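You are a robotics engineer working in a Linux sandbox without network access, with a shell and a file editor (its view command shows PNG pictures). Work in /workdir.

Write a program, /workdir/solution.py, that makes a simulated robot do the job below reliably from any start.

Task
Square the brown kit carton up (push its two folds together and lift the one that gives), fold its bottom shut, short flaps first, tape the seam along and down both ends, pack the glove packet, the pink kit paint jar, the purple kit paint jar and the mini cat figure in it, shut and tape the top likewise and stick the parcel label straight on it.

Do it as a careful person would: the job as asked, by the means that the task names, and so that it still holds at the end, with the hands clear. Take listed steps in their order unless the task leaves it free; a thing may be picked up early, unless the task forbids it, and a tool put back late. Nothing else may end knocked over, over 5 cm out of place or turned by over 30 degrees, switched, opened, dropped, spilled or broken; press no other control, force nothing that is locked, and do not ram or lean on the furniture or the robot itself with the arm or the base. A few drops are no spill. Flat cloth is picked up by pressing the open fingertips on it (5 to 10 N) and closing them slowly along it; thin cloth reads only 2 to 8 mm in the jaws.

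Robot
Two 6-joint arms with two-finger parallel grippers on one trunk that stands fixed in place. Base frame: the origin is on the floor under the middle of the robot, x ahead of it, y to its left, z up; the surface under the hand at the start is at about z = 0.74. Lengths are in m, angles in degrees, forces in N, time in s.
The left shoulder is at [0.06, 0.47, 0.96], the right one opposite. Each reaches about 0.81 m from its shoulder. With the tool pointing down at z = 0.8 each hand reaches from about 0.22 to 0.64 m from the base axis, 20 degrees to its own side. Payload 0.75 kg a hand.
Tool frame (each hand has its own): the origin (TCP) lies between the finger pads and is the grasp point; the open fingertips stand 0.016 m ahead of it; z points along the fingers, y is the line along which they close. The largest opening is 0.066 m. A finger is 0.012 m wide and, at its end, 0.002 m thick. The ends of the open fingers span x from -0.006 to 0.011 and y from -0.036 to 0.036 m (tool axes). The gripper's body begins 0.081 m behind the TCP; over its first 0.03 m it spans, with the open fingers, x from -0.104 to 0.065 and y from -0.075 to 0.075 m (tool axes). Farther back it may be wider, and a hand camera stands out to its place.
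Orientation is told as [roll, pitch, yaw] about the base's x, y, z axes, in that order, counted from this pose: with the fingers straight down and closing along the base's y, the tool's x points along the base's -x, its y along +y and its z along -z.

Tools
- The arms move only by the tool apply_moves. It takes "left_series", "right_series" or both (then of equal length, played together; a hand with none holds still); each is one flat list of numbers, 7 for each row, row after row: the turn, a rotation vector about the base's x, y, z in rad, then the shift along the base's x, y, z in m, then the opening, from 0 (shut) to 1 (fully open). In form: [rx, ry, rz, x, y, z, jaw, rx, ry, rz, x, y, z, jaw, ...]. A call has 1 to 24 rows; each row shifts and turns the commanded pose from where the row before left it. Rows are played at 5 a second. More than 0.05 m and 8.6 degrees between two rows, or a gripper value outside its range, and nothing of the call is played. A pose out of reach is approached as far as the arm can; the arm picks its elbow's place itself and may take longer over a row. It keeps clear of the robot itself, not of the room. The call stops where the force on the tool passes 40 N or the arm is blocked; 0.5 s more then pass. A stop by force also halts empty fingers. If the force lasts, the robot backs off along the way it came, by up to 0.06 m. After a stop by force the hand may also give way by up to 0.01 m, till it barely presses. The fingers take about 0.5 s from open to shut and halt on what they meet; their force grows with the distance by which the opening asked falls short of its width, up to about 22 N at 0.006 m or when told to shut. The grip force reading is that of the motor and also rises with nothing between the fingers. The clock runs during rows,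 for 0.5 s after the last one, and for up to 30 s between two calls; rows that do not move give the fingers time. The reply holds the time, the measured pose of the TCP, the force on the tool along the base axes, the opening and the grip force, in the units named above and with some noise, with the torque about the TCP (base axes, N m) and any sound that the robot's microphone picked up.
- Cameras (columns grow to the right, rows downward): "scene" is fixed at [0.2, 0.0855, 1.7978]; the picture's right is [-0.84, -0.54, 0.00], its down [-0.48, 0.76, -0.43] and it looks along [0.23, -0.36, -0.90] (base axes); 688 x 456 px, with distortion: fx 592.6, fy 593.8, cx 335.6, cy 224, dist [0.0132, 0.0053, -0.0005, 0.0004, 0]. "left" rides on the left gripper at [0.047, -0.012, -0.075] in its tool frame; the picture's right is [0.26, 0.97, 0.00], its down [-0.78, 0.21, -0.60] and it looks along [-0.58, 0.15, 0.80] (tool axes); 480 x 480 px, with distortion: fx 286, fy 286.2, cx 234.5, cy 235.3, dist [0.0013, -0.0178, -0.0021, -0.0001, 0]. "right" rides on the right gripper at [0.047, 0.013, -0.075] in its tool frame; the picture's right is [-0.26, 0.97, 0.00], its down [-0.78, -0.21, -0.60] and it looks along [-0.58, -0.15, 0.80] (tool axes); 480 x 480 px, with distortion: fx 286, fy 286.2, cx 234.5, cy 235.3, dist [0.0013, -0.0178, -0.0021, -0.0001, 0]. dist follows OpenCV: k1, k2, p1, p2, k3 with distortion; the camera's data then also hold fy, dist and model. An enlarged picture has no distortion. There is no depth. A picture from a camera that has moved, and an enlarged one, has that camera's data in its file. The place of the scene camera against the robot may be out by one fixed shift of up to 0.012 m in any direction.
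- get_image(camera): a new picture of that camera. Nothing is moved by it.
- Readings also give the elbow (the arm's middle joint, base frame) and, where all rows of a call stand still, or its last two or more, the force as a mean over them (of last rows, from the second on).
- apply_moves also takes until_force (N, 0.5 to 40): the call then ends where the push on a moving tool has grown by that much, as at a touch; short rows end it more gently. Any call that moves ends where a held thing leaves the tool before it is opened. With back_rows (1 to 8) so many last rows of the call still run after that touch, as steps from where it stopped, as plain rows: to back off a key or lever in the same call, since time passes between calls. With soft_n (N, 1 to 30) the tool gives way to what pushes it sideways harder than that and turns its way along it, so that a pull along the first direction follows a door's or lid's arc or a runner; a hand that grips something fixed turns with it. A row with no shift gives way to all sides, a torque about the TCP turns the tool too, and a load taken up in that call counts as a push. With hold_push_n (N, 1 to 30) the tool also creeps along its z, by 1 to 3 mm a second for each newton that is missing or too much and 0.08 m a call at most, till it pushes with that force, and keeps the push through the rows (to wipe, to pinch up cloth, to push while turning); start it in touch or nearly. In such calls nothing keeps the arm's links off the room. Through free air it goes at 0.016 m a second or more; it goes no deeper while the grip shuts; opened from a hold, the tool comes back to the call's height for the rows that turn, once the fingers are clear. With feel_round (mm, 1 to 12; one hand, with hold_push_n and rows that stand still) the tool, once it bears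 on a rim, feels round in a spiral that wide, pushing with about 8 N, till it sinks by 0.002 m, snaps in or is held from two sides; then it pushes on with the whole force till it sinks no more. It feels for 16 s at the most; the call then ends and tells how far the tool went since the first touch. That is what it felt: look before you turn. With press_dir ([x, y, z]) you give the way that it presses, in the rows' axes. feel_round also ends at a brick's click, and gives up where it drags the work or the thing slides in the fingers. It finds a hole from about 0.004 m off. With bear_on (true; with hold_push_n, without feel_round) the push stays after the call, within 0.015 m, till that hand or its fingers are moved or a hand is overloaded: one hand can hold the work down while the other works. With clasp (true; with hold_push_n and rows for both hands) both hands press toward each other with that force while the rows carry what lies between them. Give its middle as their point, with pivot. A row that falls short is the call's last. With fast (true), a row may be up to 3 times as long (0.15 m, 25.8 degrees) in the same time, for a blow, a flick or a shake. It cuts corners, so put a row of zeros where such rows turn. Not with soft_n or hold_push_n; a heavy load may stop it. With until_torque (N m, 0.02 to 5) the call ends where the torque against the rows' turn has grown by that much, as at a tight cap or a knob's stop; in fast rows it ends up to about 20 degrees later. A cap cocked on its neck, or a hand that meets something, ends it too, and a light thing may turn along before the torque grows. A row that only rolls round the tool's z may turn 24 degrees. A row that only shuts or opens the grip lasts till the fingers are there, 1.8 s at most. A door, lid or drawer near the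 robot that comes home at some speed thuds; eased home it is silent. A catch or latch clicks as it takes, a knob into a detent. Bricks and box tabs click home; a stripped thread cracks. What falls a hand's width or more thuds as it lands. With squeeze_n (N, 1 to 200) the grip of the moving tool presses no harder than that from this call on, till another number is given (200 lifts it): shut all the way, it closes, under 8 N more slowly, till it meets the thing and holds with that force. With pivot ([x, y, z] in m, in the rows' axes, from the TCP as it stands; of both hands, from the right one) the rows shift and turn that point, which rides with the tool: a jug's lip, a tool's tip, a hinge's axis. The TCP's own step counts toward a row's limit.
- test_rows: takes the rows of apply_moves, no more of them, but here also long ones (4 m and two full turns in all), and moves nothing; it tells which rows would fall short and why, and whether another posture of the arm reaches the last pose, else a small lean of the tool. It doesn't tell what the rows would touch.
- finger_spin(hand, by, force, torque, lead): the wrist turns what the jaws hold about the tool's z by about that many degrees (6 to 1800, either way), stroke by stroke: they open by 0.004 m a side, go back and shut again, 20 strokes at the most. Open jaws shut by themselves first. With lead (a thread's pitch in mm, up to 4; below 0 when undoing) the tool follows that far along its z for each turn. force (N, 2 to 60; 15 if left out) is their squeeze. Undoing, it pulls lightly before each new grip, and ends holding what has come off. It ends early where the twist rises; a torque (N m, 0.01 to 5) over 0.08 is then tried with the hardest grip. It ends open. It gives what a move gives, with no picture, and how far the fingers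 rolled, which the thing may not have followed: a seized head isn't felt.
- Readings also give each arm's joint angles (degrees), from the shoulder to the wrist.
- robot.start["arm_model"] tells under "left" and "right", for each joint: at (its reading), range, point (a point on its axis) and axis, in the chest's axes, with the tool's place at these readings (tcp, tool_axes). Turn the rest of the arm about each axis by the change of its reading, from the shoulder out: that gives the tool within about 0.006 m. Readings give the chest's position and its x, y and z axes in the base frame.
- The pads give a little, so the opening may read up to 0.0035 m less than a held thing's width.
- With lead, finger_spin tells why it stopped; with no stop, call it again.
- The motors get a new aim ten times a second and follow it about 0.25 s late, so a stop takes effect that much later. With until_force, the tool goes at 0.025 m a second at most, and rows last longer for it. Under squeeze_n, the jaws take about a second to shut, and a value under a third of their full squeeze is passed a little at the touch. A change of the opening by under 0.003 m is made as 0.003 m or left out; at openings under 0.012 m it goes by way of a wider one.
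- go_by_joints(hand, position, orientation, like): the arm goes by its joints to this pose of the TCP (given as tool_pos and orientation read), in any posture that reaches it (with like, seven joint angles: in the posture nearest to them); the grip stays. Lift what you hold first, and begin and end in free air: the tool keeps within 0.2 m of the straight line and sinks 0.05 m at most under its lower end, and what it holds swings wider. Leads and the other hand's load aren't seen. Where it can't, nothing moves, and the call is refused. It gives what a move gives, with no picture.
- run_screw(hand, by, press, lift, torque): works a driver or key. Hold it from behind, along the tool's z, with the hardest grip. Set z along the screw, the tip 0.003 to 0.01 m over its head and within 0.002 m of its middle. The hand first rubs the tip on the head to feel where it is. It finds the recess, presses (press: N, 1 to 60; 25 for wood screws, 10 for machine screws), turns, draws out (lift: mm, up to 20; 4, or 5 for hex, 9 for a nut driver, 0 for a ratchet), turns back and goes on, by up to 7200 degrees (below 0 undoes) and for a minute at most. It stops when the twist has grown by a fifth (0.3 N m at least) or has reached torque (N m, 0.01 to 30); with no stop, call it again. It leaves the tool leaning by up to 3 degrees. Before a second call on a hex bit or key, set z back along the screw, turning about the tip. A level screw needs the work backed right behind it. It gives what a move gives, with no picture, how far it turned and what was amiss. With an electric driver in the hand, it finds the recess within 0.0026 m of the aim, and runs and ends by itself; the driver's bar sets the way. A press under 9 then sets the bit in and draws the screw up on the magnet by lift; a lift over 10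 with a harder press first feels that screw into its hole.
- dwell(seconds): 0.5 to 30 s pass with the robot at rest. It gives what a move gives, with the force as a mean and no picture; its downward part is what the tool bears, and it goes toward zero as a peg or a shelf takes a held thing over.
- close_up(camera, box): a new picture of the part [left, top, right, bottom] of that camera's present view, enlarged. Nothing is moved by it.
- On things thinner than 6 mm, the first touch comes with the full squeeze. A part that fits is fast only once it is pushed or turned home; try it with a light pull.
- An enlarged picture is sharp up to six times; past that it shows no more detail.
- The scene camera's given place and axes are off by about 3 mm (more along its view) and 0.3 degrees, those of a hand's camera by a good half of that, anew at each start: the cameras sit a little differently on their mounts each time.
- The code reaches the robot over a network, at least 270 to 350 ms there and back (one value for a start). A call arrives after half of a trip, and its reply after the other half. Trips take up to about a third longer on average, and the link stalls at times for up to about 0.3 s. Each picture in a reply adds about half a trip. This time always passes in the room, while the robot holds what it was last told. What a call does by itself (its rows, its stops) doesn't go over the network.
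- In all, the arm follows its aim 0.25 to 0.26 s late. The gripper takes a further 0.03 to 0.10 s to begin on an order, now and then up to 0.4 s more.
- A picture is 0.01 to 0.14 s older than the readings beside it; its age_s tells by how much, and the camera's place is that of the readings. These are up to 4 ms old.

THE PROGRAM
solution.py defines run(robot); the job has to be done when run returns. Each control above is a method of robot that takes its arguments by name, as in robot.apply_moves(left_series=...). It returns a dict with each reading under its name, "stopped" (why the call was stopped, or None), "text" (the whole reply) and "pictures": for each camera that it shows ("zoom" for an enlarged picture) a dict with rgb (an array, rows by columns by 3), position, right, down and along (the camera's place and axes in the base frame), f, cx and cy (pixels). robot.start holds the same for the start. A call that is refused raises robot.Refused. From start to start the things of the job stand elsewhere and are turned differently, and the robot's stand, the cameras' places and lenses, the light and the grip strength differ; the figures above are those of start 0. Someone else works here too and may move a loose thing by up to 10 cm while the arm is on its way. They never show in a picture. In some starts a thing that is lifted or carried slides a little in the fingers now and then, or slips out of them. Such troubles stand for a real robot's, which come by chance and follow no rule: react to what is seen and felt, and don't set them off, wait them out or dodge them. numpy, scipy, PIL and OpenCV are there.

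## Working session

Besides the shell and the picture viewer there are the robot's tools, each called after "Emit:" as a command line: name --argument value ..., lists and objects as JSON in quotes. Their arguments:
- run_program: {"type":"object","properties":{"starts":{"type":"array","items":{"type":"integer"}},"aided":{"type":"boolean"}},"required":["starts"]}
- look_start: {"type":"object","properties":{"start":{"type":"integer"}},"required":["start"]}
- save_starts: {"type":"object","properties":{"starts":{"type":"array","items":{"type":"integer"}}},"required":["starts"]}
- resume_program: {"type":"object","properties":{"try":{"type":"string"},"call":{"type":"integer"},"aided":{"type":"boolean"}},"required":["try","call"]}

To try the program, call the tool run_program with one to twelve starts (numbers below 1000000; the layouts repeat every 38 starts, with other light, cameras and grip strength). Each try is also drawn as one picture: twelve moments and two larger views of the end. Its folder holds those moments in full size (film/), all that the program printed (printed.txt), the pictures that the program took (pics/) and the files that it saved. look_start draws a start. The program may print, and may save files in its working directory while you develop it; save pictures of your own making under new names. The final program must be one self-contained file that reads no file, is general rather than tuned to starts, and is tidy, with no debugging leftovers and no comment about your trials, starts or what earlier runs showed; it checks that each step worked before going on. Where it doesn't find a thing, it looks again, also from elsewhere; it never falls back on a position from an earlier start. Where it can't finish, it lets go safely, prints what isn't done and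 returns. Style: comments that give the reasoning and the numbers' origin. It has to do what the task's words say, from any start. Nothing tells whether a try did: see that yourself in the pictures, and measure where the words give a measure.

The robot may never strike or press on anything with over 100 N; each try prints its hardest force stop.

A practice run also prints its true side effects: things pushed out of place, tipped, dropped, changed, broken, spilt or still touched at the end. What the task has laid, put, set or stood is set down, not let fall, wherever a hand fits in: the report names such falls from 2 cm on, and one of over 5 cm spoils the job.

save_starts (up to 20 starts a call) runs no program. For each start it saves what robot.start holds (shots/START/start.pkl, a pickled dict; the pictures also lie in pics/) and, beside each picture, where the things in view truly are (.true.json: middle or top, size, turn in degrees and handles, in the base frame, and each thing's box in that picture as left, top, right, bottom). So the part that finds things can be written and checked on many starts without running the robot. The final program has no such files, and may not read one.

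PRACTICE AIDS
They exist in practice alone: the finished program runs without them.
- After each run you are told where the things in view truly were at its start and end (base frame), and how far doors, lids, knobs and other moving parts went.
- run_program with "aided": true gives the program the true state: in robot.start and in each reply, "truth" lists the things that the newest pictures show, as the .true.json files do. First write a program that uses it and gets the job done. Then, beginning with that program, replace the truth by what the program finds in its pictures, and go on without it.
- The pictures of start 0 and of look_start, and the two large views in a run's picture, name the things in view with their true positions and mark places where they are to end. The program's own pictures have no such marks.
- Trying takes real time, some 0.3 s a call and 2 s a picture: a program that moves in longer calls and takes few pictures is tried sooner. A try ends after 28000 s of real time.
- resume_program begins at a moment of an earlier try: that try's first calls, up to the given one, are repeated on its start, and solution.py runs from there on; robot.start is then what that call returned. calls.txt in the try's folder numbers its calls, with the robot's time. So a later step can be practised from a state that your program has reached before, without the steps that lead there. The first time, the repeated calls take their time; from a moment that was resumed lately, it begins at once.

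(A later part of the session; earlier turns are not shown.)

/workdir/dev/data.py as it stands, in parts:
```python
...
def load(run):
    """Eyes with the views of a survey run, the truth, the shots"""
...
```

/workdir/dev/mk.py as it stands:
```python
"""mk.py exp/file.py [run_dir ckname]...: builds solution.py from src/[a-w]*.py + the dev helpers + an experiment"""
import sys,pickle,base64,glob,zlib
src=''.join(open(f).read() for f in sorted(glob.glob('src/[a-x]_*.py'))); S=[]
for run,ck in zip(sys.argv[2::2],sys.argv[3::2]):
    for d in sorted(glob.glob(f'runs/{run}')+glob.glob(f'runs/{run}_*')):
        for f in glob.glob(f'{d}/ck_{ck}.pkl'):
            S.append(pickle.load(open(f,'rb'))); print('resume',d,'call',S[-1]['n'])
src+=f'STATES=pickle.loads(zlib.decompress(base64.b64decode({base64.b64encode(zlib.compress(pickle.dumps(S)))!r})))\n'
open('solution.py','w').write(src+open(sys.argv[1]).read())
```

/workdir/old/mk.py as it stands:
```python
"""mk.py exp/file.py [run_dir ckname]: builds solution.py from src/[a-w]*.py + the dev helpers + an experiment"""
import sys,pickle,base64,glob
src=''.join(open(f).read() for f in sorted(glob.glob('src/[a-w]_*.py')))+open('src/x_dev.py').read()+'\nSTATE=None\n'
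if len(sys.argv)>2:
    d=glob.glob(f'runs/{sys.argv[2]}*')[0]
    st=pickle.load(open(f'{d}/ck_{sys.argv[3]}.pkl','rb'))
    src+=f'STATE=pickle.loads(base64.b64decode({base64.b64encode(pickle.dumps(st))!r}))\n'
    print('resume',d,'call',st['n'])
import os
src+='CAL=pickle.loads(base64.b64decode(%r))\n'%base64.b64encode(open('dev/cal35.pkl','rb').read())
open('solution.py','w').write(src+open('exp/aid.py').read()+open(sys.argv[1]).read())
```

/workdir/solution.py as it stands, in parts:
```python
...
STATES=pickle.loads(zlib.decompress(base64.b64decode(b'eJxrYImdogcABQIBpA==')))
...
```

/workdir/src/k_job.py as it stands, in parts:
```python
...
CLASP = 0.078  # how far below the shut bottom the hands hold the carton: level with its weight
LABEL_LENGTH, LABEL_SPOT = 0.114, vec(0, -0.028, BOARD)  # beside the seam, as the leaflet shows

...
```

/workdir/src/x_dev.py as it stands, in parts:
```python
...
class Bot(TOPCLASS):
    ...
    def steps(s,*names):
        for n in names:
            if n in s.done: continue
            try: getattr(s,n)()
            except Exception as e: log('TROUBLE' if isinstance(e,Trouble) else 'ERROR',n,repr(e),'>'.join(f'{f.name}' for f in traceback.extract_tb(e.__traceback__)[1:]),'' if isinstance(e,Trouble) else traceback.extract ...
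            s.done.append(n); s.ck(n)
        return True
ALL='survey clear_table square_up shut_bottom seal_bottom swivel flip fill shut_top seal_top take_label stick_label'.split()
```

```bash
cd /workdir && ls runs/110_start0/pics; python3 - <<'EOF'
import cv2,glob,numpy as np
f=sorted(glob.glob('runs/110_start0/pics/*zoom*.png'))
im=[cv2.imread(x) for x in f]; print([i.shape for i in im])
o=[cv2.resize(cv2.warpAffine(i,cv2.getRotationMatrix2D((i.shape[1]/2,i.shape[0]/2),-56,0.95),(i.shape[1],i.shape[0])),(640,640),interpolation=cv2.INTER_CUBIC) for i in im]
cv2.imwrite('v/a.png',np.hstack([o[0],o[2]]))
EOF
```

```text
000_left.json
000_left.png
000_right.json
000_right.png
000_scene.json
000_scene.png
006_zoom.json
006_zoom.png
007_zoom.json
007_zoom.png
008_zoom.json
008_zoom.png
[(452, 688, 3), (452, 688, 3), (452, 688, 3)]
```

View /workdir/v/a.png

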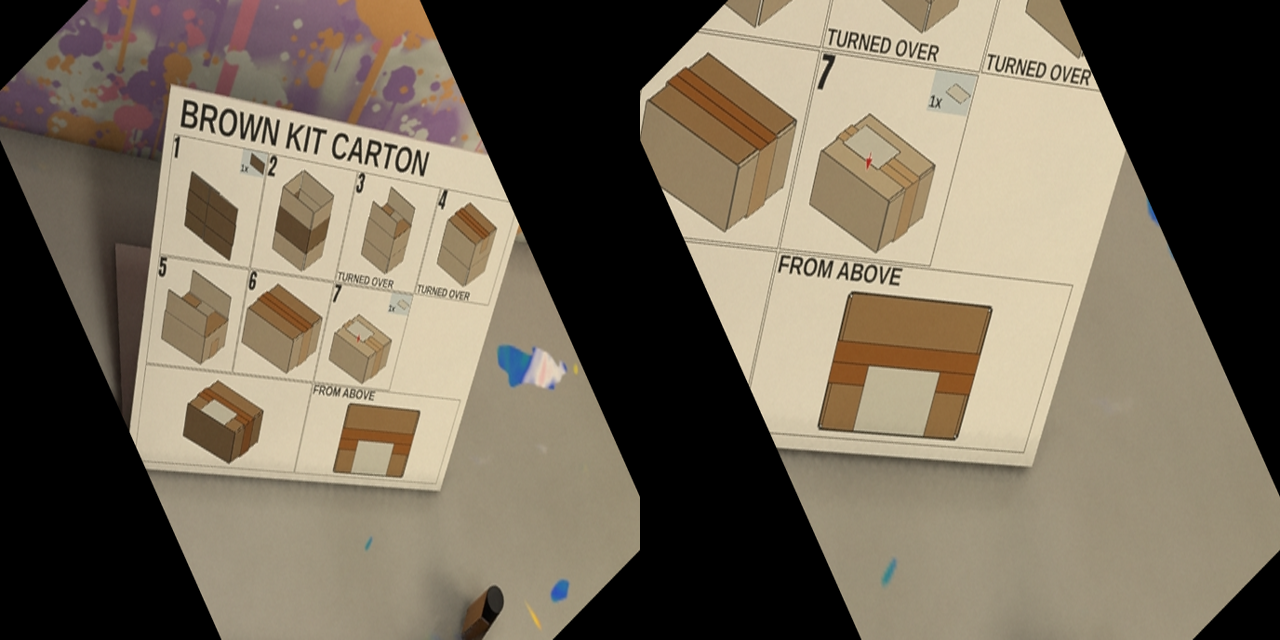

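```bash
cd /workdir && python3 - <<'EOF'
import cv2,glob,numpy as np,pickle
a=cv2.imread('runs/109_start7/film.png')[600:,:640]
b=cv2.imread('start0/pics/000_scene.png')
cv2.imwrite('v/a.png',np.vstack([cv2.resize(a,(1280,800),interpolation=cv2.INTER_CUBIC)[250:750],cv2.resize(b,(1280,848),interpolation=cv2.INTER_CUBIC)[200:800]]))
f=sorted(glob.glob('runs/109_start7/shot_*.pkl'))[-1]
for t in pickle.load(open(f,'rb'))['truth']:
    if 'flap' not in t['name'] and 'wall' not in t['name']: print(t)
EOF
```

```text
{'name': 'brown kit carton', 'centre': [0.309, -0.166, 0.792], 'size': [0.22, 0.101, 0.004], 'yaw': 125.0, 'tilt': 90, 'foot_top_z': [0.742, 0.843]}
{'name': 'glove packet', 'centre': [0.329, -0.088, 0.76], 'size': [0.09, 0.048, 0.026], 'yaw': 34.0, 'tilt': 0, 'foot_top_z': [0.747, 0.773]}
{'name': 'brown kit carton inside', 'top': [0.371, -0.121, 0.748], 'size': [0.208, 0.138], 'yaw': 125.0}
{'name': 'kit paint jar', 'centre': [0.406, -0.094, 0.769], 'size': [0.048, 0.048, 0.05], 'yaw': 27.0, 'tilt': 0, 'foot_top_z': [0.743, 0.794]}
{'name': 'kit paint jar', 'centre': [0.331, -0.145, 0.768], 'size': [0.048, 0.048, 0.05], 'yaw': -176.0, 'tilt': 0, 'foot_top_z': [0.743, 0.793]}
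{'name': 'mini cat figure', 'centre': [0.367, -0.123, 0.782], 'size': [0.048, 0.031, 0.077], 'yaw': -46.0, 'tilt': 0, 'foot_top_z': [0.743, 0.82]}
{'name': 'parcel label', 'centre': [0.392, -0.103, 0.845], 'size': [0.076, 0.114, 0.0], 'yaw': -145.0, 'tilt': 0, 'foot_top_z': [0.844, 0.845]}
{'name': 'red tape gun', 'centre': [0.502, -0.639, 0.769], 'size': [0.307, 0.125, 0.058], 'yaw': -5.0, 'tilt': 0, 'foot_top_z': [0.74, 0.798], 'handles': [[0.407, -0.649, 0.769]]}
```

View /workdir/v/a.png

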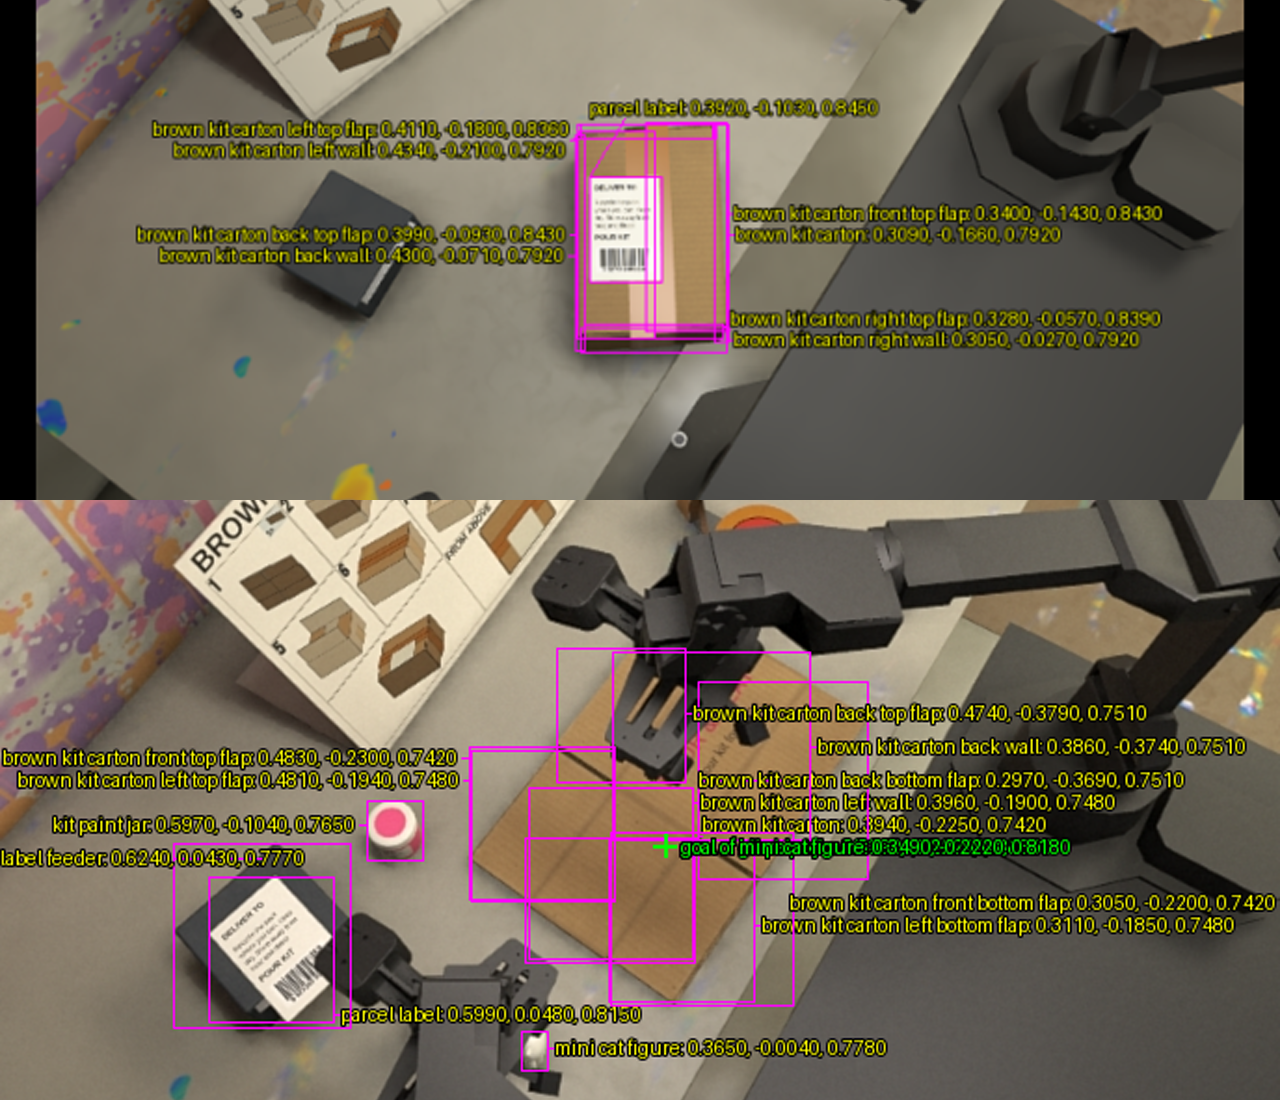

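```bash
cd /workdir && sed -i 's/LABEL_LENGTH, LABEL_SPOT = 0.114, vec(0, -0.028, BOARD)/LABEL_LENGTH, LABEL_SPOT = 0.114, vec(0, -0.032, BOARD)/' src/k_job.py && cat > exp/g2.py <<'EOF'
def run(robot):
    b=Bot(robot,STATES); b.steps(*ALL[:2])
EOF
python3 dev/mk.py exp/g2.py
```

```text
(no output)
```

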